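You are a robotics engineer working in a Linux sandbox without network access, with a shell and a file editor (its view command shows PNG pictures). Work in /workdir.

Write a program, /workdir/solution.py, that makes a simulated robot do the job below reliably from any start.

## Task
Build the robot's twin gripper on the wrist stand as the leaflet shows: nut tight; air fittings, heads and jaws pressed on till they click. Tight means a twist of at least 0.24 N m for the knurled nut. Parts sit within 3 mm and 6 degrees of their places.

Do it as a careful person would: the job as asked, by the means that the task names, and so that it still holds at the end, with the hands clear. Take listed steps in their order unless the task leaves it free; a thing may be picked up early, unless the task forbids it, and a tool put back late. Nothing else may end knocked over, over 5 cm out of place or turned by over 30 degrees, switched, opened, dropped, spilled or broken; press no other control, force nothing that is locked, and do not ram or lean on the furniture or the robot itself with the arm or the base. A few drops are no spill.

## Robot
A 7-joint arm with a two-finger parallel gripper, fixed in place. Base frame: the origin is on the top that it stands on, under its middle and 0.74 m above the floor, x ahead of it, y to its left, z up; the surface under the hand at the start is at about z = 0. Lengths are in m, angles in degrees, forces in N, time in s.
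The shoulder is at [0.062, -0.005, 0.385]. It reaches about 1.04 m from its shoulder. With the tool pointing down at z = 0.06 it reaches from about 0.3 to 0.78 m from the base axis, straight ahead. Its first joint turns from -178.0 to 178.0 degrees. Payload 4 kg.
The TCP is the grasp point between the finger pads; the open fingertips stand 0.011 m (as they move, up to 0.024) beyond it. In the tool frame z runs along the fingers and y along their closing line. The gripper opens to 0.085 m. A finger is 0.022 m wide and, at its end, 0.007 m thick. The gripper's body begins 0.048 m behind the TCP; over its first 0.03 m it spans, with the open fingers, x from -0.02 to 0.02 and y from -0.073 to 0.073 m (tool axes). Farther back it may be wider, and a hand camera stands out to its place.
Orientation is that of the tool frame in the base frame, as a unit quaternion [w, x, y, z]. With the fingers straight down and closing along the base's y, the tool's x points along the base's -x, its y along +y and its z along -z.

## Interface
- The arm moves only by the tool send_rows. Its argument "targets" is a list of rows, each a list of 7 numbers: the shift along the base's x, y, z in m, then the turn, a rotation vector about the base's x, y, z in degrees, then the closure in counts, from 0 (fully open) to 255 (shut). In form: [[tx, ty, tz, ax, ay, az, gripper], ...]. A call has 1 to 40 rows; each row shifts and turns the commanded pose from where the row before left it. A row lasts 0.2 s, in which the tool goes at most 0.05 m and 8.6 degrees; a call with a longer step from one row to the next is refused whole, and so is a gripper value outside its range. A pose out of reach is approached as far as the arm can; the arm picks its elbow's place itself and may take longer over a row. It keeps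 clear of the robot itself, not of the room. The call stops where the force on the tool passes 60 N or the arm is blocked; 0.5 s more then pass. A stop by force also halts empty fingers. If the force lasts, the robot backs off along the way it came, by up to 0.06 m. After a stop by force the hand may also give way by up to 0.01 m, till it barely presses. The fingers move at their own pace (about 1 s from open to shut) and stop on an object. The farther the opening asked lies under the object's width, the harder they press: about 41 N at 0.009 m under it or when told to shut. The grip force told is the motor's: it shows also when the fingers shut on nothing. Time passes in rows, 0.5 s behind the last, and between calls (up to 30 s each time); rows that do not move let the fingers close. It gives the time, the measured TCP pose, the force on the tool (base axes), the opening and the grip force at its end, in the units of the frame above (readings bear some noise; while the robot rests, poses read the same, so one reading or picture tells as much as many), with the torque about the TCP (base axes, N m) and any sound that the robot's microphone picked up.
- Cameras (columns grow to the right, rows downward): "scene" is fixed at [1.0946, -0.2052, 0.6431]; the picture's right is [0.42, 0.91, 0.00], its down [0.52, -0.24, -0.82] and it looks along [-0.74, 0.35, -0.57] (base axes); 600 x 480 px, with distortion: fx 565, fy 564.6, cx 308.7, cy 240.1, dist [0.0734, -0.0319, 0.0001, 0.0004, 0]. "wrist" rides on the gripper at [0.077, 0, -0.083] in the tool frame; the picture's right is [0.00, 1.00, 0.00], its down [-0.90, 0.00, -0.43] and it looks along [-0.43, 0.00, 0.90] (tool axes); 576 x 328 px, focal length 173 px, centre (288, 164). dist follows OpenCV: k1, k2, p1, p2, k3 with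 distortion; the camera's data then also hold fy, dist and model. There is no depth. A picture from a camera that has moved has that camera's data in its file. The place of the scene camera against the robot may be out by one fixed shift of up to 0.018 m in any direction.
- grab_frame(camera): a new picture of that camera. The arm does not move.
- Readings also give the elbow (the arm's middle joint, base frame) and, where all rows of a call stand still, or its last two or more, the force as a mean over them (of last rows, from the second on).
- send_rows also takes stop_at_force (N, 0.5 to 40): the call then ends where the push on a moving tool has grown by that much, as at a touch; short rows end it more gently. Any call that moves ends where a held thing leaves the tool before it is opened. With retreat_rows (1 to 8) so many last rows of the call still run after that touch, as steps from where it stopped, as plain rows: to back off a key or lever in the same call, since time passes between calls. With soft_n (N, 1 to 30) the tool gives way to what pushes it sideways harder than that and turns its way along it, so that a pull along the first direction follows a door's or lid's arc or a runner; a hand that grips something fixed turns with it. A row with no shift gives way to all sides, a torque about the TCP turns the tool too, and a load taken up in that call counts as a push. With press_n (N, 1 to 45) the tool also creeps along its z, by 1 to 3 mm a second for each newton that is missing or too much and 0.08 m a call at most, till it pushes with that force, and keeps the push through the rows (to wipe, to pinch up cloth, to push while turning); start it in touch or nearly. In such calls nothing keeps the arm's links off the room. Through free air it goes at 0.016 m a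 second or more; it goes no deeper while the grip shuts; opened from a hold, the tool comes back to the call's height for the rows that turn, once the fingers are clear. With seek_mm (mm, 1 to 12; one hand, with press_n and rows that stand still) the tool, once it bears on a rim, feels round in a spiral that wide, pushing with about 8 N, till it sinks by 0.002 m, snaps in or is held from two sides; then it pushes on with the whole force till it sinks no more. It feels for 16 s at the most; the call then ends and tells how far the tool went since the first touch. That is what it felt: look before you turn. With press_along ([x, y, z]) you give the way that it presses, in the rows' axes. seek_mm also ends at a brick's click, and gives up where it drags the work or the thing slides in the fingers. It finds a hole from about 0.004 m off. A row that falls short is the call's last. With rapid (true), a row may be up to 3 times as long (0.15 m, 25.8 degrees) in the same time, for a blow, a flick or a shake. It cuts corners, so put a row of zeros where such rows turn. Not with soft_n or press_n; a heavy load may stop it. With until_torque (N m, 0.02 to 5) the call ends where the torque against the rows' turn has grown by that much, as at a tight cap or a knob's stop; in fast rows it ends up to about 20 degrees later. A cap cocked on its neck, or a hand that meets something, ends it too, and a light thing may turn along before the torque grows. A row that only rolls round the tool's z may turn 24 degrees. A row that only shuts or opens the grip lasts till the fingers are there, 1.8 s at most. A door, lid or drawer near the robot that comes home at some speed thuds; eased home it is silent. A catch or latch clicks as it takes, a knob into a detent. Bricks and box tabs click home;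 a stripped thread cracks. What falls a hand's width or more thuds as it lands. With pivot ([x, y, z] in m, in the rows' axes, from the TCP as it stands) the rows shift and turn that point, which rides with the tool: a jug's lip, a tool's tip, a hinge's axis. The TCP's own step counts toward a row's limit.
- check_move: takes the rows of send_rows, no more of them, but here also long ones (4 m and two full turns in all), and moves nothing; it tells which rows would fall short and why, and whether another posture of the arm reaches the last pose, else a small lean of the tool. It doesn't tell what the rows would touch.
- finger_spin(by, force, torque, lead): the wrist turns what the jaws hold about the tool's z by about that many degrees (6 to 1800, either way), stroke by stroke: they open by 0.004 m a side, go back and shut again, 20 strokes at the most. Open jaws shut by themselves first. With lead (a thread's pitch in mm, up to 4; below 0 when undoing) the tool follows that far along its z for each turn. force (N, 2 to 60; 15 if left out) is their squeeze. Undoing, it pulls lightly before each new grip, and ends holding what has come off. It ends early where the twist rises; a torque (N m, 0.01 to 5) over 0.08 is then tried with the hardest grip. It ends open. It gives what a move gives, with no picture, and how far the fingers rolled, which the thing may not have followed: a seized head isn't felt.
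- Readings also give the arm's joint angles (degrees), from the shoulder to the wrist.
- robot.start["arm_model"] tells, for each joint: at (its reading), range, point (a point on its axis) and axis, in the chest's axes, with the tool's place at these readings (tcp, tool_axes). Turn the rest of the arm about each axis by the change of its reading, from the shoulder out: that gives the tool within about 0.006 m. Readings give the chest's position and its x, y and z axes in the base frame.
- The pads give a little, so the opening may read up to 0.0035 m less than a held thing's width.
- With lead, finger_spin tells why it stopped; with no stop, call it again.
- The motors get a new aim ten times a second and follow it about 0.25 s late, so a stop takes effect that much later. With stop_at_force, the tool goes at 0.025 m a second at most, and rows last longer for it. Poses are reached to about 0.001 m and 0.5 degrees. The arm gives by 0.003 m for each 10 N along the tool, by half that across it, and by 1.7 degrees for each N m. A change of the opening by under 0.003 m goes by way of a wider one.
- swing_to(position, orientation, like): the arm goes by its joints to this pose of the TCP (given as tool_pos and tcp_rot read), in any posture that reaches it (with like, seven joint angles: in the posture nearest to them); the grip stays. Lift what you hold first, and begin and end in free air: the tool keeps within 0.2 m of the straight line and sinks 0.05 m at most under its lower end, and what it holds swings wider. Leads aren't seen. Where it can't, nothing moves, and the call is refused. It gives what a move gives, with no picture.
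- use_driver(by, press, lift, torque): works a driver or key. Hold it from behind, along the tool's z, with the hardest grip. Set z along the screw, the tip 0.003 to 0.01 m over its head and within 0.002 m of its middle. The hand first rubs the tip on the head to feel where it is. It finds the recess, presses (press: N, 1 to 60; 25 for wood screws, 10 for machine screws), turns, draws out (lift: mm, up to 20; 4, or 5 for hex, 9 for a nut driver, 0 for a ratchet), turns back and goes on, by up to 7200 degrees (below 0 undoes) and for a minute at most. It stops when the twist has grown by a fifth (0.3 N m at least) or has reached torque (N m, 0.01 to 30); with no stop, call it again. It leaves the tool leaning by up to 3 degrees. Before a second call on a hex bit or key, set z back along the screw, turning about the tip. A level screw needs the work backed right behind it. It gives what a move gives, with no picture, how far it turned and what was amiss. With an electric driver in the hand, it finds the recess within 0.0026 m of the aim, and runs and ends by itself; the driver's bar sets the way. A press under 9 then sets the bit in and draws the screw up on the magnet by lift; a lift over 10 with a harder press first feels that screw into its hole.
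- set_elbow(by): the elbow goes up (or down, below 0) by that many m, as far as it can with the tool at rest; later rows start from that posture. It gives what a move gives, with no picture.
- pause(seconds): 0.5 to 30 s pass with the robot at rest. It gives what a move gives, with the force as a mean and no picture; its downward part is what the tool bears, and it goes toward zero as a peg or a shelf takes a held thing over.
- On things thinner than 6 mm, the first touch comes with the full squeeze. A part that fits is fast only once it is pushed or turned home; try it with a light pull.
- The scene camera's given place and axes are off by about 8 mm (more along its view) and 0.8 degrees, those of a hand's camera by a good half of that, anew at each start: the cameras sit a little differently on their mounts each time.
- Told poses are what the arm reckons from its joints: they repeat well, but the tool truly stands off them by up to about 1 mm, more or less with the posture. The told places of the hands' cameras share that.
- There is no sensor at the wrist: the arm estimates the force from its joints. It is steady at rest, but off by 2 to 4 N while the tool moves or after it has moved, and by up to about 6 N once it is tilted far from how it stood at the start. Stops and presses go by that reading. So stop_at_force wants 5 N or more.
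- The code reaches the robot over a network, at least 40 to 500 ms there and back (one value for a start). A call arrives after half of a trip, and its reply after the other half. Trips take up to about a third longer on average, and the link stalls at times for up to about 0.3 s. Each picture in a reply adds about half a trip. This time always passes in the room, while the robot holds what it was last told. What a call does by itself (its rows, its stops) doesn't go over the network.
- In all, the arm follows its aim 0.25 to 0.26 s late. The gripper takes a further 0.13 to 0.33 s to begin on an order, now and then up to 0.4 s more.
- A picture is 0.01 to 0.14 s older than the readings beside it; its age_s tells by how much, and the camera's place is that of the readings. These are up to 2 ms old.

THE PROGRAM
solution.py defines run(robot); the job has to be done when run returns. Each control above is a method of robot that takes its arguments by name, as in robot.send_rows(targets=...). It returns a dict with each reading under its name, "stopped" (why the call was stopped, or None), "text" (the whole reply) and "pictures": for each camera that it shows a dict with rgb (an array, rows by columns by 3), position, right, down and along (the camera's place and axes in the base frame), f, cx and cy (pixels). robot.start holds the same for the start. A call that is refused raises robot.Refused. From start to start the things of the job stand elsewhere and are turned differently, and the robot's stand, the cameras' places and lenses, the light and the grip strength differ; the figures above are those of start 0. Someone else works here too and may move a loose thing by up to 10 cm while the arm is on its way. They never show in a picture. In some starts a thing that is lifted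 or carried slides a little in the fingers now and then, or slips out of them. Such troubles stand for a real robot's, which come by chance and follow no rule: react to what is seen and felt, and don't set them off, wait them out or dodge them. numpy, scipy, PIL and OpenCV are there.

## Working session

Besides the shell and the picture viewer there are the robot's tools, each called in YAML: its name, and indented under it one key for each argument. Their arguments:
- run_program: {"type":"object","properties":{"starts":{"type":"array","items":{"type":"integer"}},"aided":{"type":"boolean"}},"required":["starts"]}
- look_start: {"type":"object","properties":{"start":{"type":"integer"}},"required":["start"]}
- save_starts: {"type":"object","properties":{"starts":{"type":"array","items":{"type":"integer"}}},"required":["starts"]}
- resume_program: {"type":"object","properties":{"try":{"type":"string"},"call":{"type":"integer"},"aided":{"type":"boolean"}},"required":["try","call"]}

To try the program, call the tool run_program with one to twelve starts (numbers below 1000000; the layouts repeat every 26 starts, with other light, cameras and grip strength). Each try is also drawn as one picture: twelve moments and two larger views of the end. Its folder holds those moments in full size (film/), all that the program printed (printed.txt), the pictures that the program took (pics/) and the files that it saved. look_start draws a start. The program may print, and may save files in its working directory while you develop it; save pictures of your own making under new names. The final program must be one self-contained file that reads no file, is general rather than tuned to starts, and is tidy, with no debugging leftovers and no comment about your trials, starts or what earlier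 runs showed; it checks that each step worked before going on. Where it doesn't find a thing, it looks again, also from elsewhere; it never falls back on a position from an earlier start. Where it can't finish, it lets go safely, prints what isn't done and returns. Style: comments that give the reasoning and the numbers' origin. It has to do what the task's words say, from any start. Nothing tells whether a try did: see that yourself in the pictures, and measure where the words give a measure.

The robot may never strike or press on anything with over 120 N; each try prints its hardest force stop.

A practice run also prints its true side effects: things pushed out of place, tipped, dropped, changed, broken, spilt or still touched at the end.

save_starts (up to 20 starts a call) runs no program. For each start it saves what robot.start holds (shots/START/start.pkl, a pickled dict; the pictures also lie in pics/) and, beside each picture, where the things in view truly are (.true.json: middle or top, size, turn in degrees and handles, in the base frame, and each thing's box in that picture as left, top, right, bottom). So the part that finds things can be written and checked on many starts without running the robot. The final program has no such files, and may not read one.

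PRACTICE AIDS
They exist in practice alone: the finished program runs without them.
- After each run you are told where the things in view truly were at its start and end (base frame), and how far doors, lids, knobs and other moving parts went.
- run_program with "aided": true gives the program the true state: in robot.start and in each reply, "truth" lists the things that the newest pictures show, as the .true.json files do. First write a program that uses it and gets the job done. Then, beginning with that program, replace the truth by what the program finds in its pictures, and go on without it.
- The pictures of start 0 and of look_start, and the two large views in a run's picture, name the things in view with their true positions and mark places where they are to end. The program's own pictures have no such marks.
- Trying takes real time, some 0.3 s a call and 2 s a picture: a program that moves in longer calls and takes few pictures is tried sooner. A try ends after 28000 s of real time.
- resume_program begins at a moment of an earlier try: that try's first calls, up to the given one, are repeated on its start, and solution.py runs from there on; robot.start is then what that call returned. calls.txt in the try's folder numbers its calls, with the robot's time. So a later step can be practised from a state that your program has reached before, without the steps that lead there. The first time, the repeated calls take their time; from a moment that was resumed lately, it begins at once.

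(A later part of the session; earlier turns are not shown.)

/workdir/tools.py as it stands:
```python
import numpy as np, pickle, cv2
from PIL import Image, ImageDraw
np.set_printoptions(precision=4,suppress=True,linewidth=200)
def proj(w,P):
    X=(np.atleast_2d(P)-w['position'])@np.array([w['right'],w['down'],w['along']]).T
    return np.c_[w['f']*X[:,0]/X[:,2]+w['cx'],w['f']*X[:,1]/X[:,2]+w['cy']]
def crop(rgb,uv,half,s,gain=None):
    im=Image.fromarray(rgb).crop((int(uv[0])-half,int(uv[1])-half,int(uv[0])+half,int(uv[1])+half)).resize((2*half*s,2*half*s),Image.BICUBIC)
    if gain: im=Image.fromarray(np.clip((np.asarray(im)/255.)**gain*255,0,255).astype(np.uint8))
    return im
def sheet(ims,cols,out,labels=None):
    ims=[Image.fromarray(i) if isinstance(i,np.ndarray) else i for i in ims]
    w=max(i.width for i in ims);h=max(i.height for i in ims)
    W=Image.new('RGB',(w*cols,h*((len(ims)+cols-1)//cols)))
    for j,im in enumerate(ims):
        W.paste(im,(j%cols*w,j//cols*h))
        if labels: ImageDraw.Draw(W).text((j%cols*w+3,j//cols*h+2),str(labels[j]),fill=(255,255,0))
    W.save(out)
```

run_program:
  starts: [13]
  aided: true

```text
start 13: the program ran to its end; ended at 194 s after 120 calls; force stops 0; side effects: none; picture: runs/006_start13/film.png
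truly, at the start (base frame, m): thick dowel middle [0.764, 0.425, 0.016], turned 141.0 degrees; thin dowel middle [0.476, 0.285, 0.016], turned 13.0 degrees; carrier bar middle [0.04, 0.377, 0.011], turned -77.0 degrees; thick washer middle [0.468, 0.129, 0.005], turned -7.0 degrees; knurled nut middle [0.305, 0.354, 0.011], turned 165.0 degrees; air fitting middle [0.603, 0.213, 0.019], turned -56.0 degrees; air fitting middle [0.65, 0.439, 0.019], turned -3.0 degrees; blue gripper head middle [0.366, 0.071, 0.028], turned -179.0 degrees; black vee jaw middle [0.133, 0.19, 0.022], turned 31.0 degrees; black vee jaw middle [0.165, 0.393, 0.022], turned 140.0 degrees; orange gripper head middle [0.455, 0.371, 0.028], turned 82.0 degrees; white vee jaw middle [0.749, 0.136, 0.022], turned -136.0 degrees; white vee jaw middle [0.527, 0.034, 0.022], turned -49.0 degrees; dowel holder middle [0.62, 0.35, 0.008], turned 0.0 degrees; leaflet middle [0.358, 0.542, 0.133], turned 2.0 degrees
truly, at the end (base frame, m): thick dowel middle [0.764, 0.425, 0.016], turned 141.0 degrees; thin dowel middle [0.476, 0.285, 0.016], turned 13.0 degrees; carrier bar middle [0.04, 0.377, 0.011], turned -77.0 degrees; thick washer middle [0.468, 0.129, 0.005], turned -7.0 degrees; knurled nut middle [0.305, 0.354, 0.011], turned 165.0 degrees; air fitting middle [0.603, 0.213, 0.019], turned -56.0 degrees; air fitting middle [0.65, 0.439, 0.019], turned -3.0 degrees; blue gripper head middle [0.366, 0.071, 0.028], turned -179.0 degrees; black vee jaw middle [0.133, 0.19, 0.022], turned 31.0 degrees; black vee jaw middle [0.165, 0.393, 0.022], turned 140.0 degrees; orange gripper head middle [0.455, 0.371, 0.028], turned 82.0 degrees; white vee jaw middle [0.749, 0.136, 0.022], turned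 -136.0 degrees; white vee jaw middle [0.527, 0.034, 0.022], turned -49.0 degrees; dowel holder middle [0.62, 0.35, 0.008], turned 0.0 degrees; leaflet middle [0.358, 0.542, 0.133], turned 2.0 degrees
.3863 0.25   0.1407] [ 0.0771  0.0002 -0.0843] [ 8.985e+01 -7.000e-02 -2.552e+01] None
stand 90 0 [0.3702 0.2179 0.13  ] [0.3694 0.2176 0.1297] [0.3698 0.2179 0.1296] [0.3697 0.2179 0.1296] [ 0.0763  0.0013 -0.0844] [ 89.88   0.   -25.39] None
stand 135 0 [0.3929 0.2274 0.13  ] [0.3938 0.2275 0.1303] [0.3938 0.2274 0.1304] [0.3938 0.2274 0.1303] [ 0.0759  0.0004 -0.0842] [ 89.92  -0.1  -25.47] None
bar 13 0 [0.0229 0.3729 0.1179] [0.0223 0.373  0.1182] [0.0225 0.373  0.1185] [0.0225 0.373  0.1185] [ 0.078   0.0005 -0.0843] [ 8.986e+01  1.000e-02 -2.556e+01] None
bar 13 -15 [-0.0057  0.3662  0.06  ] [-0.0049  0.3661  0.0597] [-0.005   0.3662  0.0597] [-0.005   0.3661  0.0596] [ 0.078   0.0006 -0.0839] [ 8.991e+01  8.000e-02 -2.559e+01] None
bar 13 20 [0.0186 0.3718 0.0615] [0.018  0.3722 0.062 ] [0.0184 0.3722 0.0616] [0.0183 0.3723 0.0616] [ 0.0774  0.0007 -0.0844] [ 8.987e+01  5.000e-02 -2.550e+01] None
bar 13 40 [0.0367 0.376  0.066 ] [0.0364 0.376  0.0673] [0.0365 0.3759 0.067 ] [0.0364 0.3759 0.0669] [ 0.0769  0.0006 -0.0843] [ 8.995e+01 -2.000e-02 -2.554e+01] None
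bar -77 0 [0.0312 0.4139 0.06  ] [0.0306 0.4128 0.0607] [0.0309 0.4129 0.0609] [0.0309 0.4129 0.0608] [ 0.0773 -0.0012 -0.0842] [ 8.999e+01 -4.000e-02 -2.556e+01] None
bar 103 0 [0.0488 0.3401 0.06  ] [0.0485 0.3394 0.0606] [0.0489 0.3402 0.0605] [0.0489 0.3403 0.0605] [ 0.0761  0.0011 -0.0841] [ 8.998e+01 -3.000e-02 -2.548e+01] None
bar 193 0 [0.0769 0.3858 0.06  ] [0.0772 0.3854 0.0597] [0.0769 0.3855 0.06  ] [0.0769 0.3855 0.0599] [ 0.076  -0.0008 -0.0845] [ 89.93  -0.1  -25.44] None
plate 45 10 [0.233  0.233  0.2974] [0.2326 0.2329 0.2974] [0.2326 0.2329 0.2975] [0.2326 0.2329 0.2975] [ 0.0771  0.0013 -0.0845] [ 8.988e+01  3.000e-02 -2.542e+01] None
plate 0 10 [ 0.2466 -0.      0.2974] [ 0.2466 -0.      0.2971] [2.467e-01 1.000e-04 2.973e-01] [2.467e-01 1.000e-04 2.973e-01] [ 0.0779  0.0004 -0.0841] [ 8.990e+01  7.000e-02 -2.555e+01] None
plate -45 10 [ 0.233  -0.233   0.2974] [ 0.2333 -0.232   0.2971] [ 0.2333 -0.232   0.2971] [ 0.2333 -0.2321  0.2971] [ 0.0776 -0.0003 -0.0843] [ 8.991e+01 -6.000e-02 -2.555e+01] None
plate 90 10 [0.     0.3466 0.2974] [-3.000e-04  3.468e-01  2.981e-01] [-3.000e-04  3.468e-01  2.980e-01] [-3.000e-04  3.468e-01  2.981e-01] [ 0.0762  0.0012 -0.0843] [ 8.989e+01 -7.000e-02 -2.544e+01] None
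plate 20 45 [0.4423 0.1518 0.235 ] [0.442  0.1528 0.2351] [0.4419 0.1527 0.2349] [0.4419 0.1527 0.2349] [ 0.0767  0.0008 -0.0845] [ 8.987e+01  2.000e-02 -2.543e+01] None
```

```bash
cd /workdir; python3 -c "
from tools import *
L=pickle.load(open('runs/006_start13/log.pkl','rb'))
ims=[];ims2=[];ims3=[]
for l in L:
    w=l['pic']
    if l['tag']=='stand': ims.append(crop(w['rgb'],proj(w,[0.37,0.25,0.05])[0],100,3,0.7))
    if l['tag']=='bar': ims2.append(Image.fromarray(w['rgb']).resize((864,492),Image.BICUBIC))
    if l['tag']=='plate': ims3.append(w['rgb'])
sheet(ims[:9],3,'v/a.png');sheet(ims2[:6],2,'v/b.png');sheet(ims3,3,'v/c.png');print(len(ims))
"
```

```text
12
```

View /workdir/v/a.png

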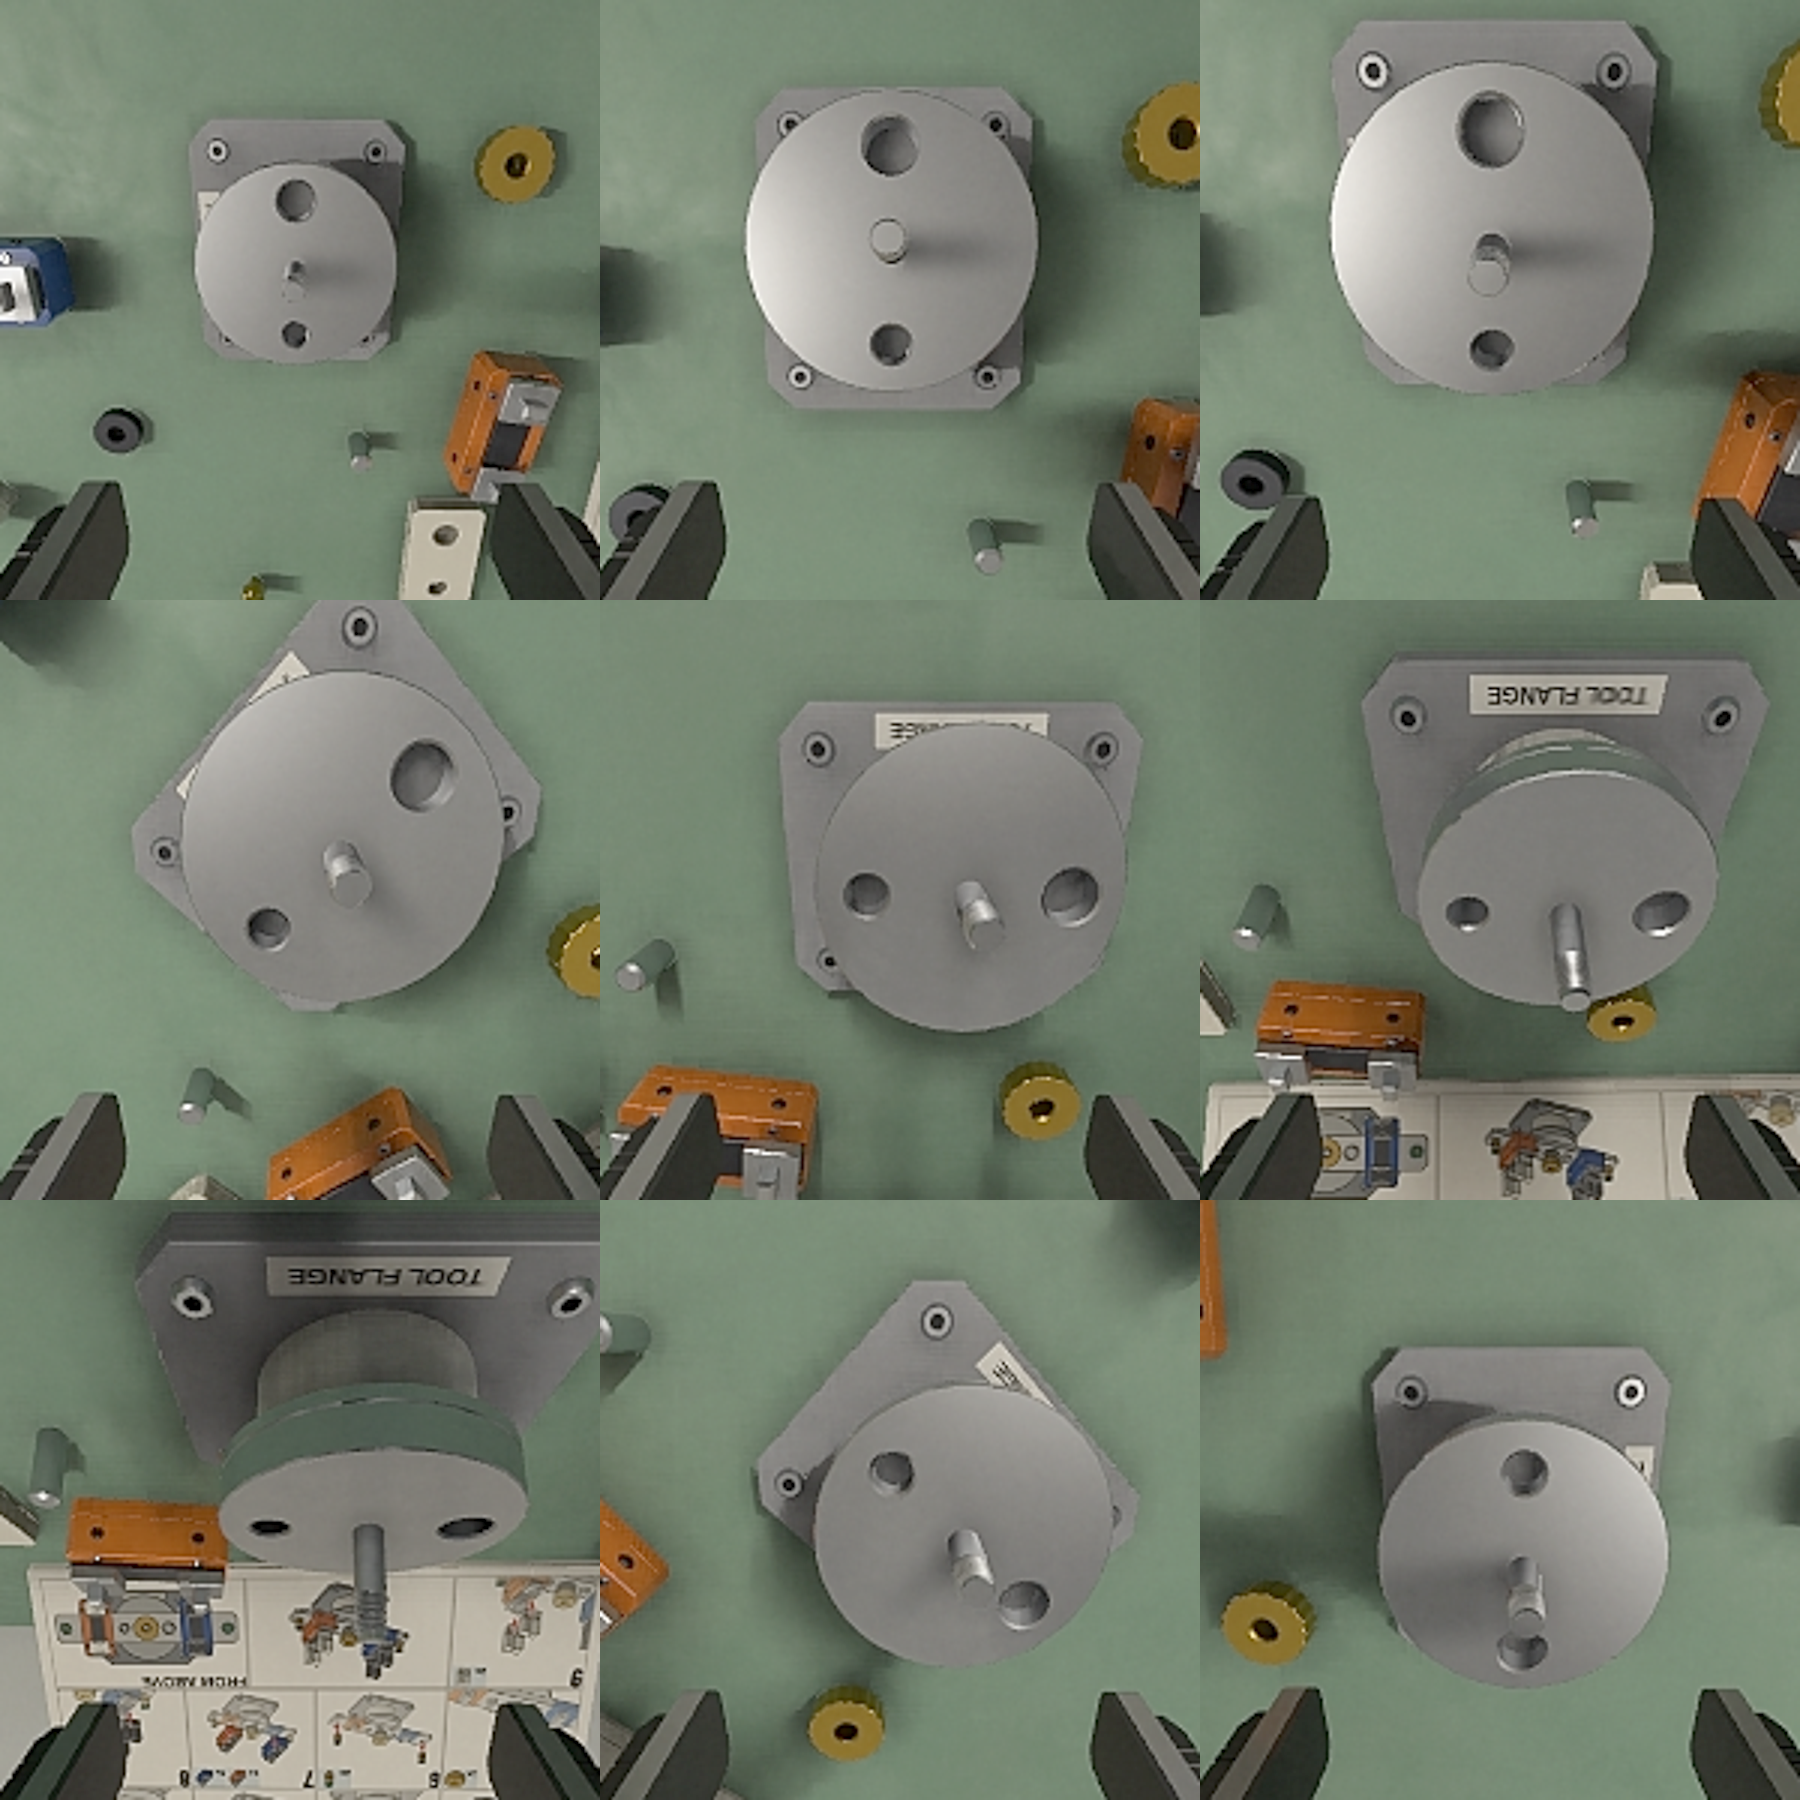

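View /workdir/v/b.png

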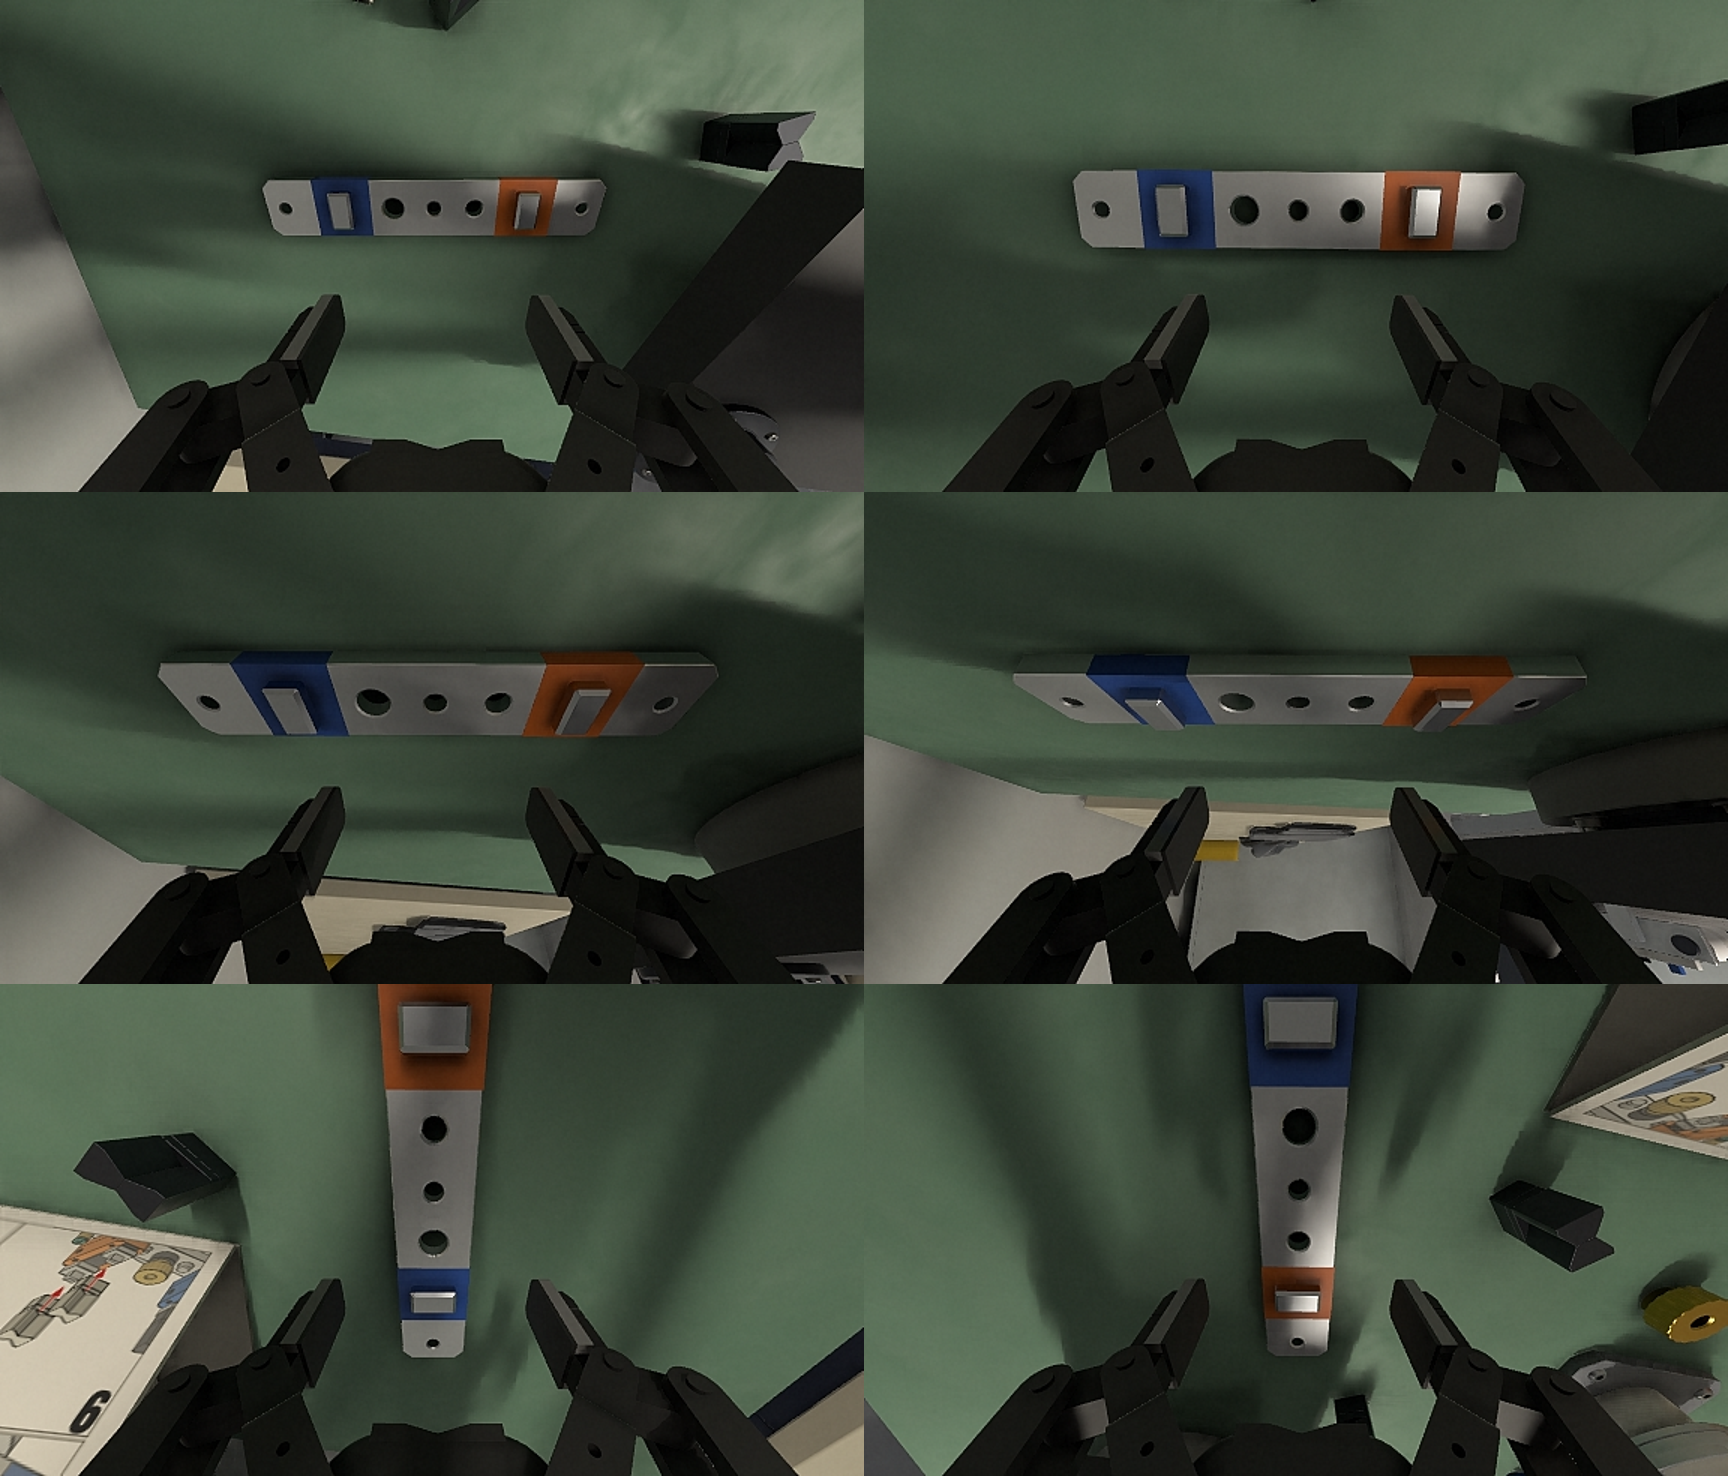

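View /workdir/v/c.png

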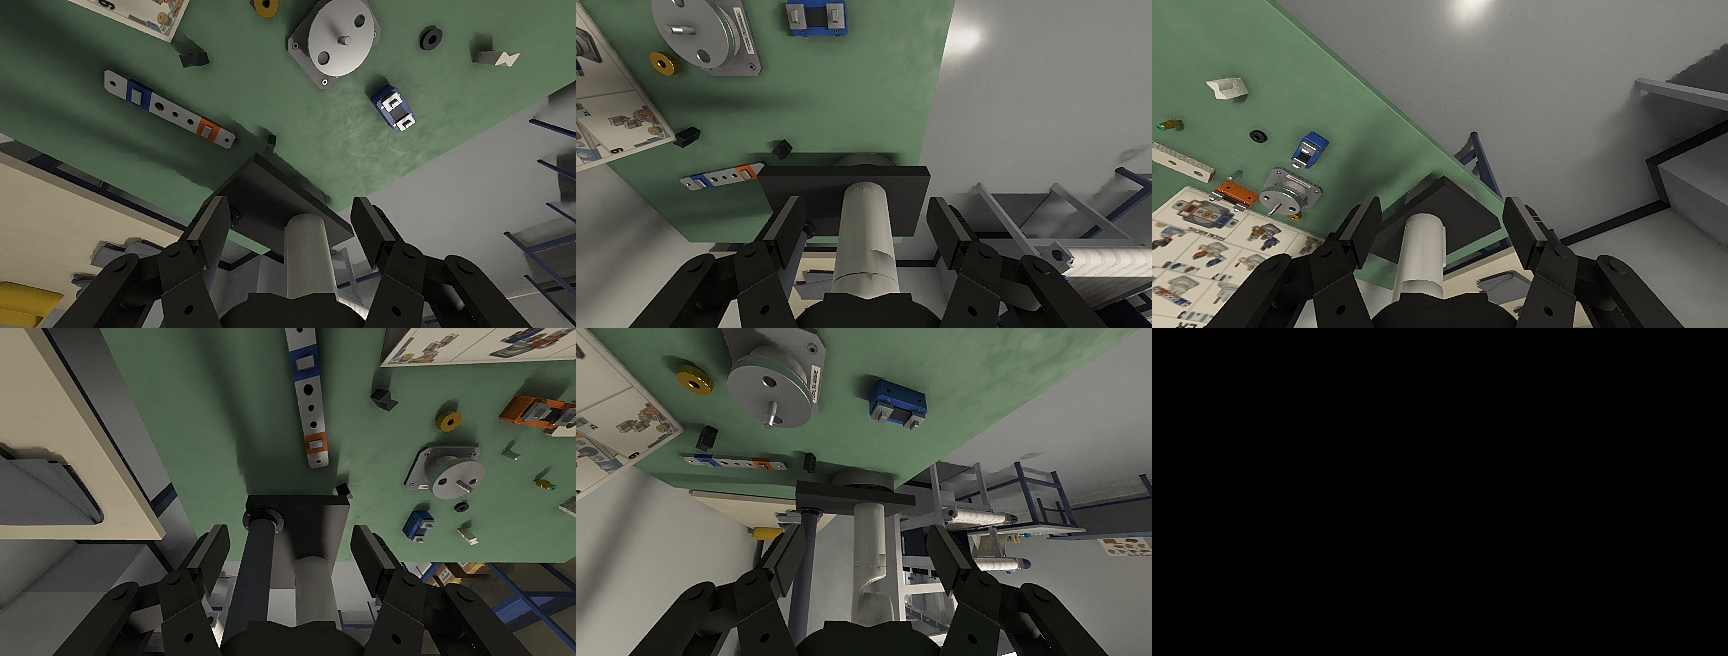

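```bash
cd /workdir; cat > fitlib.py <<'EOF'
"""Offline measuring of dimensions: parametric edge models fitted over many views."""
from tools import *
from scipy.spatial.transform import Rotation as Rot
from scipy.optimize import least_squares
from scipy.ndimage import map_coordinates
def circ(cx,cy,z,r,n=40):
    a=np.arange(n)*2*np.pi/n
    return np.c_[cx+r*np.cos(a),cy+r*np.sin(a),np.full(n,z)],np.c_[-np.sin(a),np.cos(a),np.zeros(n)]
def line(a,b,n=8):
    a=np.array(a,float);b=np.array(b,float);t=(np.arange(n)+.5)/n*0.9+0.05
    return a+t[:,None]*(b-a),np.tile((b-a)/np.linalg.norm(b-a),(n,1))
def poly(pts,z,n=8):
    return cat([line([*pts[i],z],[*pts[(i+1)%len(pts)],z],n if np.isscalar(n) else n[i%len(n)]) for i in range(len(pts))])
def cat(l): return np.vstack([x[0] for x in l]),np.vstack([x[1] for x in l])
def rect(cx,cy,a,b): return [(cx+a,cy-b),(cx+a,cy+b),(cx-a,cy+b),(cx-a,cy-b)]
def octa(a,b,c): return [(a,-b+c),(a,b-c),(a-c,b),(-a+c,b),(-a,b-c),(-a,-b+c),(-a+c,-b),(a-c,-b)]
def ngon(cx,cy,r,n=24): return [(cx+r*np.cos(t),cy+r*np.sin(t)) for t in np.arange(n)*2*np.pi/n]
def prism(pts,z0,z1):
    p=np.array(pts);e=np.roll(p,-1,0)-p;n=np.c_[e[:,1],-e[:,0]];n/=np.linalg.norm(n,axis=1)[:,None]
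    return np.vstack([np.c_[n,np.zeros(len(n)),(n*p).sum(1)],[0,0,1,z1],[0,0,-1,-z0]])
def hidden(P,c,solids,eps=0.0006):
    h=np.zeros(len(P),bool);D=c-P
    for s in solids:
        num=(s[:,3]-eps)[None]-P@s[:,:3].T;den=D@s[:,:3].T
        with np.errstate(all='ignore'): t=num/den
        lo=np.where(den<0,t,0).max(1).clip(0);hi=np.where(den>0,t,1).min(1).clip(None,1)
        h|=(lo<hi)&~((den==0)&(num<0)).any(1)
    return h
def Rz(a): return Rot.from_euler('z',a).as_matrix()
CP=np.array([0.077,0,-0.0842]);CR=Rot.from_euler('zxy',[90,0,-25.5],degrees=True).as_matrix()
def campose(l,m,mode):
    w=l['pic']
    if mode=='cam': R=np.array([w['right'],w['down'],w['along']]).T;c=w['position'];Rt=R@CR.T
    else: R=l['R']@CR;c=l['p']+l['R']@CP;Rt=l['R']
    return c+Rt@m[:3],R@Rot.from_rotvec(m[3:6]).as_matrix()
def pj(P,c,R,f=172.9,off=0.5):
    X=(P-c)@R;return np.c_[f*X[:,0]/X[:,2]+288-off,f*X[:,1]/X[:,2]+164-off]
def measure(img,uv,n,L):
    s=np.arange(-L-1,L+1.01,0.25);t=np.c_[-n[:,1],n[:,0]]
    prof=0
    for k in(-.7,0,.7):
        q=(uv+k*t)[:,None]+s[None,:,None]*n[:,None]
        prof=prof+cv2.remap(img,q[...,0].astype('f4'),q[...,1].astype('f4'),cv2.INTER_CUBIC)/3
    g=np.linalg.norm(prof[:,4:]-prof[:,:-4],axis=2);s=s[2:-2]
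    pk=(g[:,1:-1]>=g[:,2:])&(g[:,1:-1]>g[:,:-2])
    sc=np.where(pk,g[:,1:-1]*np.exp(-.5*(s[1:-1]/L*1.3)**2),0);i=sc.argmax(1)+1;r=np.arange(len(uv))
    a,b,c=g[r,i-1],g[r,i],g[r,i+1]
    return s[i]+.25*.5*(a-c)/np.minimum(a-2*b+c,-1e-6),np.where(sc.max(1)>0,b,0)
def fit(groups,par,free,mode='cam',Ls=(6,4,3,2,1.5,1.5),draw=None,half=100,scale=3):
    """groups: list of (views, model(par)->(P,T,solids), prefix for x,y,yaw)"""
    def geo(par):
        m=np.array([par[k] for k in('mx','my','mz','rx','ry','rz')]);out=[]
        for views,model,pre in groups:
            P,T,S=model(par);Ro=Rz(np.radians(par[pre+'yaw']));o=np.array([par[pre+'x'],par[pre+'y'],par.get(pre+'z',0)])
            for l in views:
                c,R=campose(l,m,mode)
                if pre=='tool': c,R=CP+m[:3],CR@Rot.from_rotvec(m[3:]).as_matrix()
                out.append((l,P,T,S,(c-o)@Ro,Ro.T@R))
        return out
    for L in Ls:
        obs=[]
        for l,P,T,S,c,R in geo(par):
            if 'img' not in l: l['img']=cv2.GaussianBlur(l['pic']['rgb'].astype('f4'),(0,0),0.5)
            uv=pj(P,c,R,par['f'],par['off']);t=pj(P+T*1e-4,c,R,par['f'],par['off'])-uv;t/=np.linalg.norm(t,axis=1)[:,None];n=np.c_[-t[:,1],t[:,0]]
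            ok=~hidden(P,c,S)&(uv[:,0]>4)&(uv[:,0]<571)&(uv[:,1]>4)&(uv[:,1]<(323 if l.get('full') else 195))
            d,g=measure(l['img'],uv,n,L);ok&=g>5
            obs.append((ok,uv[ok]+d[ok,None]*n[ok],n[ok],np.minimum(g[ok]/20,1)))
        sc=np.array([1 if (k.endswith('yaw') or k in('f','off')) else 1e-3 for k in free]);x0=np.array([par[k] for k in free])
        def res(x,split=False):
            p=dict(par);p.update(zip(free,x0+x*sc))
            r=[((pj(P[ok],c,R,p['f'],p['off'])-q)*n).sum(1)*w for (l,P,T,S,c,R),(ok,q,n,w) in zip(geo(p),obs)]
            return r if split else np.concatenate(r+[x*0.02])
        s=least_squares(res,np.zeros(len(free)),loss='cauchy',f_scale=max(L/6,.3),max_nfev=15)
        rr=res(s.x,True);par.update(zip(free,x0+s.x*sc))
    print(mode,'med',np.median(np.abs(np.concatenate(rr))).round(3),[round(float(np.median(np.abs(r))),2) for r in rr if len(r)])
    print({k:round(par[k]*(1 if (k.endswith('yaw') or k in('f','off')) else 1000),2) for k in free}.__repr__().replace('np.float64',''))
    if draw:
        ims=[]
        for (l,P,T,S,c,R),(ok,q,n,w) in zip(geo(par),obs):
            uv=pj(P,c,R,par['f'],par['off']);vis=~hidden(P,c,S);mid=np.median(uv,0).astype(int)
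            im=crop(l['pic']['rgb'],mid,half,scale,0.7);D=ImageDraw.Draw(im)
            for u in (uv[vis]-mid+half+.5)*scale: D.rectangle([u[0]-1,u[1]-1,u[0],u[1]],fill=(255,0,0))
            ims.append(im)
        sheet(ims[:draw[2]],draw[1],draw[0])
    return par
BASE=dict(mx=0,my=0,mz=0,rx=0,ry=0,rz=0,f=172.9,off=0.5)
MOUNT=['mx','my','mz','rx','ry','rz']
EOF
cat > m1.py <<'EOF'
from fitlib import *
L=pickle.load(open('runs/006_start13/log.pkl','rb'))
S=[l for l in L if l['tag']=='stand']
def tri(obs):
    A=np.zeros((3,3));b=np.zeros(3)
    for i,(u,v) in obs:
        w=S[i]['pic'];c0=proj(w,[0.37,0.25,0.05])[0].astype(int)
        u=(u-i%3*600)/3+c0[0]-100;v=(v-i//3*600)/3+c0[1]-100
        d=w['along']+w['right']*(u-288)/172.9+w['down']*(v-164)/172.9;d/=np.linalg.norm(d)
        M=np.eye(3)-np.outer(d,d);A+=M;b+=M@w['position']
    return np.linalg.solve(A,b)
print('big',tri([(0,(296,200)),(1,(891,145)),(2,(1492,130)),(3,(424,775)),(4,(1071,897)),(5,(1662,913)),(6,(466,1527)),(7,(1023,1603))]))
print('small',tri([(0,(294,335)),(1,(891,344)),(2,(1492,350)),(3,(268,930)),(4,(867,895)),(5,(1467,914)),(6,(270,1527)),(7,(892,1473))]))
print('stud',tri([(1,(888,238)),(2,(1489,277)),(3,(353,888)),(4,(987,932)),(5,(1575,1001)),(6,(372,1647)),(8,(1527,1621))]))
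print('screw',tri([(0,(217,151)),(1,(791,125)),(2,(1373,71)),(3,(359,627)),(4,(1103,750)),(5,(1723,718)),(6,(571,1304))]))
print('screw2',tri([(1,(799,376)),(3,(165,852)),(4,(817,749)),(5,(1408,717)),(6,(191,1304))]))
print('corner',tri([(4,(807,702)),(5,(1396,659)),(6,(169,1242)),(7,(969,1281))]))
EOF
python3 m1.py
```

```text
big [0.3199 0.2462 0.061 ]
small [0.3813 0.246  0.0617]
stud [0.351  0.2454 0.0985]
screw [0.3011 0.2067 0.0145]
screw2 [0.4    0.2066 0.0139]
corner [0.401  0.1899 0.0138]
```

```bash
cd /workdir; cat > m1.py <<'EOF'
from fitlib import *
L=pickle.load(open('runs/006_start13/log.pkl','rb'))
S=[l for l in L if l['tag']=='stand']
B=[l for l in L if l['tag']=='bar']
def stand(p):
    E=[circ(0,0,p['H'],p['R'],80),circ(-p['hx'],0,p['H'],p['r1'],24),circ(p['hx2'],0,p['H'],p['r2'],24),circ(0,0,p['Hs'],p['rs'],16),poly(octa(p['a'],p['b'],p['c']),p['hb'],[14,2])]
    for sx in(-1,1):
        for sy in(-1,1): E.append(circ(sx*p['sx'],sy*p['sy'],p['sz'],p['sr'],10))
    return *cat(E),[prism(ngon(0,0,p['R']),p['H']-.018,p['H']),prism(ngon(0,0,.0045),0,p['Hs']),prism(ngon(0,0,.033),0,p['H'])]
def bar(p):
    z=p['bz'];E=[poly(octa(p['ba'],p['bb'],p['bc']),z,[6,2,50,2]),circ(-p['hx'],0,z,p['br1'],20),circ(p['hx2'],0,z,p['br2'],20),circ(0,0,z,p['br0'],20)]
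    So=[]
    for s in(-1,1):
        E+=[circ(s*p['bex'],0,z,p['ber'],16),line([s*p['b1'],-.02,z],[s*p['b1'],.02,z]),line([s*p['b2'],-.02,z],[s*p['b2'],.02,z]),poly(rect(s*p['tx'],0,p['ta'],p['tb']),p['tz'],6)]
        So.append(prism(rect(s*p['tx'],0,p['ta'],p['tb']),0,p['tz']))
    return *cat(E),So
par=dict(BASE,Sx=.3506,Sy=.246,Syaw=0,H=.061,R=.046,hx=.031,hx2=.031,r1=.009,r2=.007,Hs=.098,rs=.004,a=.06,b=.055,c=.009,hb=.012,sx=.0495,sy=.04,sz=.014,sr=.002,
 Bx=.04,By=.377,Byaw=-77,bz=.012,ba=.127,bb=.022,bc=.005,br1=.009,br2=.007,br0=.006,bex=.112,ber=.005,b1=.047,b2=.091,tx=.069,ta=.008,tb=.014,tz=.02)
G=[(S,stand,'S'),(B,bar,'B')]
pose=['Sx','Sy','Syaw','Bx','By','Byaw']
par=fit(G,par,pose+MOUNT,Ls=(8,6,4))
dims=[k for k in par if k not in BASE and k not in pose]
p0=dict(par)
for mode in('tool','cam'):
    par=fit(G,dict(p0),pose+MOUNT+dims+['f','off'][:1],mode,Ls=(4,3,2,1.5),draw=('v/a.png',4,12),half=75,scale=3)
EOF
time python3 m1.py
```

```text
cam med 0.457 [0.35, 0.25, 0.33, 0.47, 0.41, 0.49, 0.54, 0.46, 0.34, 0.7, 0.3, 0.32, 0.38, 0.57, 0.55, 0.74, 0.64, 0.56, 0.57]
{'Sx': (351.45), 'Sy': (244.82), 'Syaw': (-0.03), 'Bx': (40.98), 'By': (376.98), 'Byaw': (-77.09), 'mx': (1.97), 'my': (-1.3), 'mz': (-0.19), 'rx': (-4.22), 'ry': (-3.49), 'rz': (-2.53)}
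tool med 0.209 [0.24, 0.15, 0.17, 0.23, 0.21, 0.16, 0.17, 0.32, 0.18, 0.22, 0.17, 0.19, 0.14, 0.23, 0.22, 0.36, 0.27, 0.25, 0.15]
{'Sx': (350.21), 'Sy': (245.09), 'Syaw': (0.08), 'Bx': (40.1), 'By': (377.14), 'Byaw': (-77.05), 'mx': (1.31), 'my': (-1.2), 'mz': (0.37), 'rx': (-1.46), 'ry': (-3.43), 'rz': (-4.32), 'H': (59.87), 'R': (46.6), 'hx': (31.04), 'hx2': (31.02), 'r1': (9.14), 'r2': (7.0), 'Hs': (96.21), 'rs': (4.06), 'a': (65.02), 'b': (55.17), 'c': (11.94), 'hb': (9.11), 'sx': (50.18), 'sy': (40.18), 'sz': (12.75), 'sr': (2.38), 'bz': (11.5), 'ba': (127.42), 'bb': (22.04), 'bc': (6.02), 'br1': (8.19), 'br2': (6.19), 'br0': (5.45), 'bex': (112.94), 'ber': (4.17), 'b1': (48.42), 'b2': (90.79), 'tx': (69.1), 'ta': (7.99), 'tb': (14.02), 'tz': (19.02), 'f': (171.95)}
cam med 0.204 [0.25, 0.13, 0.16, 0.23, 0.21, 0.18, 0.19, 0.2, 0.14, 0.23, 0.13, 0.15, 0.16, 0.32, 0.23, 0.34, 0.22, 0.29, 0.25]
{'Sx': (351.32), 'Sy': (244.87), 'Syaw': (0.08), 'Bx': (41.05), 'By': (376.94), 'Byaw': (-76.99), 'mx': (1.69), 'my': (-1.29), 'mz': (-0.91), 'rx': (-1.67), 'ry': (-3.33), 'rz': (-3.56), 'H': (60.99), 'R': (46.49), 'hx': (30.95), 'hx2': (31.0), 'r1': (9.11), 'r2': (6.99), 'Hs': (97.19), 'rs': (4.1), 'a': (64.77), 'b': (55.05), 'c': (11.97), 'hb': (10.45), 'sx': (50.0), 'sy': (40.04), 'sz': (14.08), 'sr': (2.37), 'bz': (12.43), 'ba': (127.31), 'bb': (22.03), 'bc': (6.15), 'br1': (8.2), 'br2': (6.15), 'br0': (5.46), 'bex': (112.75), 'ber': (4.13), 'b1': (48.28), 'b2': (90.66), 'tx': (69.04), 'ta': (8.02), 'tb': (14.0), 'tz': (19.84), 'f': (172.71)}
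real	0m7.248s
user	0m12.478s
sys	0m0.120s
```

```bash
cd /workdir; cat > m2.py <<'EOF'
from fitlib import *
L=pickle.load(open('runs/005_start13/log.pkl','rb'))
V=lambda n:[l for l in L if l['tag']==n]
def head(p):
    E=[poly(octa(p['ha'],p['hb'],p['hc']),p['hz'],[24,2,10,2]),poly(octa(p['ha'],p['hb'],p['hc']),0,[24,2,10,2])];S=[prism(octa(p['ha'],p['hb'],p['hc']),0,p['hz'])]
    for s in(-1,1):
        E+=[poly(rect(0,s*p['sy'],p['sa'],p['sb']),p['sz'],8),poly(rect(0,s*p['ty'],p['ta'],p['tb']),p['tz'],5),line([s*p['ra'],-.014,p['rz_']],[s*p['ra'],.014,p['rz_']])]
        S+=[prism(rect(0,s*p['sy'],p['sa'],p['sb']),p['hz'],p['sz']),prism(rect(0,s*p['ty'],p['ta'],p['tb']),0,p['tz'])]
    return *cat(E),S
def washer(p): return *cat([circ(0,0,p['wz'],p['wr']),circ(0,0,0,p['wr']),circ(0,0,p['wz'],p['wi'],20)]),[prism(ngon(0,0,p['wr']),0,p['wz'])]
def nut(p): return *cat([circ(0,0,p['nz'],p['nr']),circ(0,0,p['nb'],p['nr']),circ(0,0,p['nz'],p['ni'],20)]),[prism(ngon(0,0,p['nr']),p['nb'],p['nz'])]
def dowel(p): return *cat([circ(0,0,p['dz'],p['dr'],24)]),[]
def fitting(p):
    h=ngon(0,0,p['fh'],6)
    return *cat([circ(0,0,p['fz'],p['fr'],24),circ(0,0,p['fz'],p['fi'],12),poly(h,p['f1'],4),poly(h,p['f2'],4),circ(0,0,0,p['fs'],16)]+[line([*x,p['f1']],[*x,p['f2']],3) for x in h]),[prism(h,p['f1'],p['f2']),prism(ngon(0,0,.007),p['f1'],p['fz']),prism(ngon(0,0,p['fs']),0,p['f1'])]
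def jaw(p):
    a,b,v,w=p['ja'],p['jb'],p['jv'],p['jw']
    o=[(a,-b),(a,b),(v,b),(0,w),(-v,b),(-a,b),(-a,-b),(-v,-b),(0,-w),(v,-b)]
    return *cat([poly(o,p['jz'],[8,2,6,6,2]),poly(rect(0,0,a,b),0,8)]+[line([*x,0],[*x,p['jz']],10) for x in rect(0,0,a,b)]),[prism(rect(0,0,a,b),0,.016),prism([(a,-b),(a,b),(v,b),(0,w),(0,-w),(v,-b)],0,p['jz']),prism([(-a,b),(-a,-b),(-v,-b),(0,-w),(0,w),(-v,b)],0,p['jz'])]
par=dict(BASE,mx=.00131,my=-.0012,mz=.0003,rx=-.0015,ry=-.0034,rz=-.0043,Hx=.366,Hy=.071,Hyaw=-179,ha=.021,hb=.042,hc=.004,hz=.036,sy=.028,sa=.014,sb=.012,sz=.046,ty=.028,ta=.007,tb=.0045,tz=.054,ra=.011,rz_=.038,
Wx=.468,Wy=.129,Wyaw=0,wz=.01,wr=.015,wi=.006,Nx=.305,Ny=.354,Nyaw=0,nz=.022,nr=.0175,nb=.006,ni=.005,Dx=.476,Dy=.285,Dyaw=0,dz=.031,dr=.006,
Fx=.603,Fy=.213,Fyaw=-56,fz=.037,fr=.0075,fi=.003,f1=.01,f2=.02,fs=.004,fh=.009,Jx=.527,Jy=.034,Jyaw=-49,ja=.014,jb=.009,jv=.011,jw=.003,jz=.044)
G=[(V('blue gripper head'),head,'H'),(V('thick washer'),washer,'W'),(V('knurled nut'),nut,'N'),(V('thin dowel'),dowel,'D'),(V('air fitting'),fitting,'F'),(V('white vee jaw'),jaw,'J')]
pose=[a+b for a in 'HWNDFJ' for b in('x','y','yaw')]
par=fit(G,par,pose,'tool',Ls=(4,3))
dims=[k for k in par if k not in BASE and k not in pose]
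par=fit(G,par,pose+dims,'tool',Ls=(4,3,2,1.5,1.5),draw=('v/a.png',4,4),half=60,scale=4)
fit([(g[0][1:],)+g[1:] for g in G[2:]],par,['Nx'],'tool',Ls=(1.5,),draw=('v/b.png',5,15),half=34,scale=5)
EOF
time python3 m2.py
```

```text
tool med 0.464 [0.71, 0.91, 0.93, 0.78, 0.35, 0.44, 0.46, 0.53, 0.33, 0.37, 0.36, 0.45, 0.41, 0.37, 1.63, 0.2, 0.35, 0.11, 0.33, 0.52, 0.43, 0.37, 0.47, 0.37, 0.34, 0.33, 0.29, 0.34]
{'Hx': (366.22), 'Hy': (70.92), 'Hyaw': (-179.04), 'Wx': (468.14), 'Wy': (128.42), 'Wyaw': (21.72), 'Nx': (305.75), 'Ny': (354.28), 'Nyaw': (-12.35), 'Dx': (476.07), 'Dy': (285.14), 'Dyaw': (-4.04), 'Fx': (603.08), 'Fy': (213.13), 'Fyaw': (-56.92), 'Jx': (527.13), 'Jy': (33.75), 'Jyaw': (-49.3)}
tool med 0.285 [0.3, 0.35, 0.57, 0.2, 0.4, 0.37, 0.3, 0.44, 0.33, 0.27, 0.3, 0.2, 0.24, 0.34, 0.67, 0.19, 0.19, 0.14, 0.25, 0.45, 0.18, 0.26, 0.22, 0.26, 0.63, 0.19, 0.08, 0.18]
{'Hx': (366.33), 'Hy': (70.98), 'Hyaw': (-179.03), 'Wx': (468.18), 'Wy': (128.49), 'Wyaw': (21.23), 'Nx': (305.68), 'Ny': (354.23), 'Nyaw': (-22.22), 'Dx': (476.14), 'Dy': (285.22), 'Dyaw': (-3.87), 'Fx': (603.1), 'Fy': (213.05), 'Fyaw': (-56.84), 'Jx': (527.19), 'Jy': (33.86), 'Jyaw': (-49.14), 'ha': (20.77), 'hb': (41.01), 'hc': (3.01), 'hz': (31.82), 'sy': (27.87), 'sa': (13.78), 'sb': (11.75), 'sz': (44.23), 'ty': (28.07), 'ta': (7.07), 'tb': (4.13), 'tz': (53.7), 'ra': (11.42), 'rz_': (33.87), 'wz': (9.67), 'wr': (14.74), 'wi': (5.81), 'nz': (21.89), 'nr': (17.46), 'nb': (8.8), 'ni': (5.39), 'dz': (30.75), 'dr': (5.99), 'fz': (36.62), 'fr': (7.59), 'fi': (2.87), 'f1': (11.14), 'f2': (21.64), 'fs': (3.04), 'fh': (8.8), 'ja': (13.89), 'jb': (8.93), 'jv': (9.73), 'jw': (4.04), 'jz': (44.08)}
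tool med 0.216 [0.29, 0.19, 0.27, 0.34, 0.19, 0.19, 0.14, 0.24, 0.19, 0.26, 0.23, 0.63, 0.19, 0.09, 0.18]
{'Nx': (305.63)}
real	0m10.015s
user	0m16.270s
sys	0m0.124s
```

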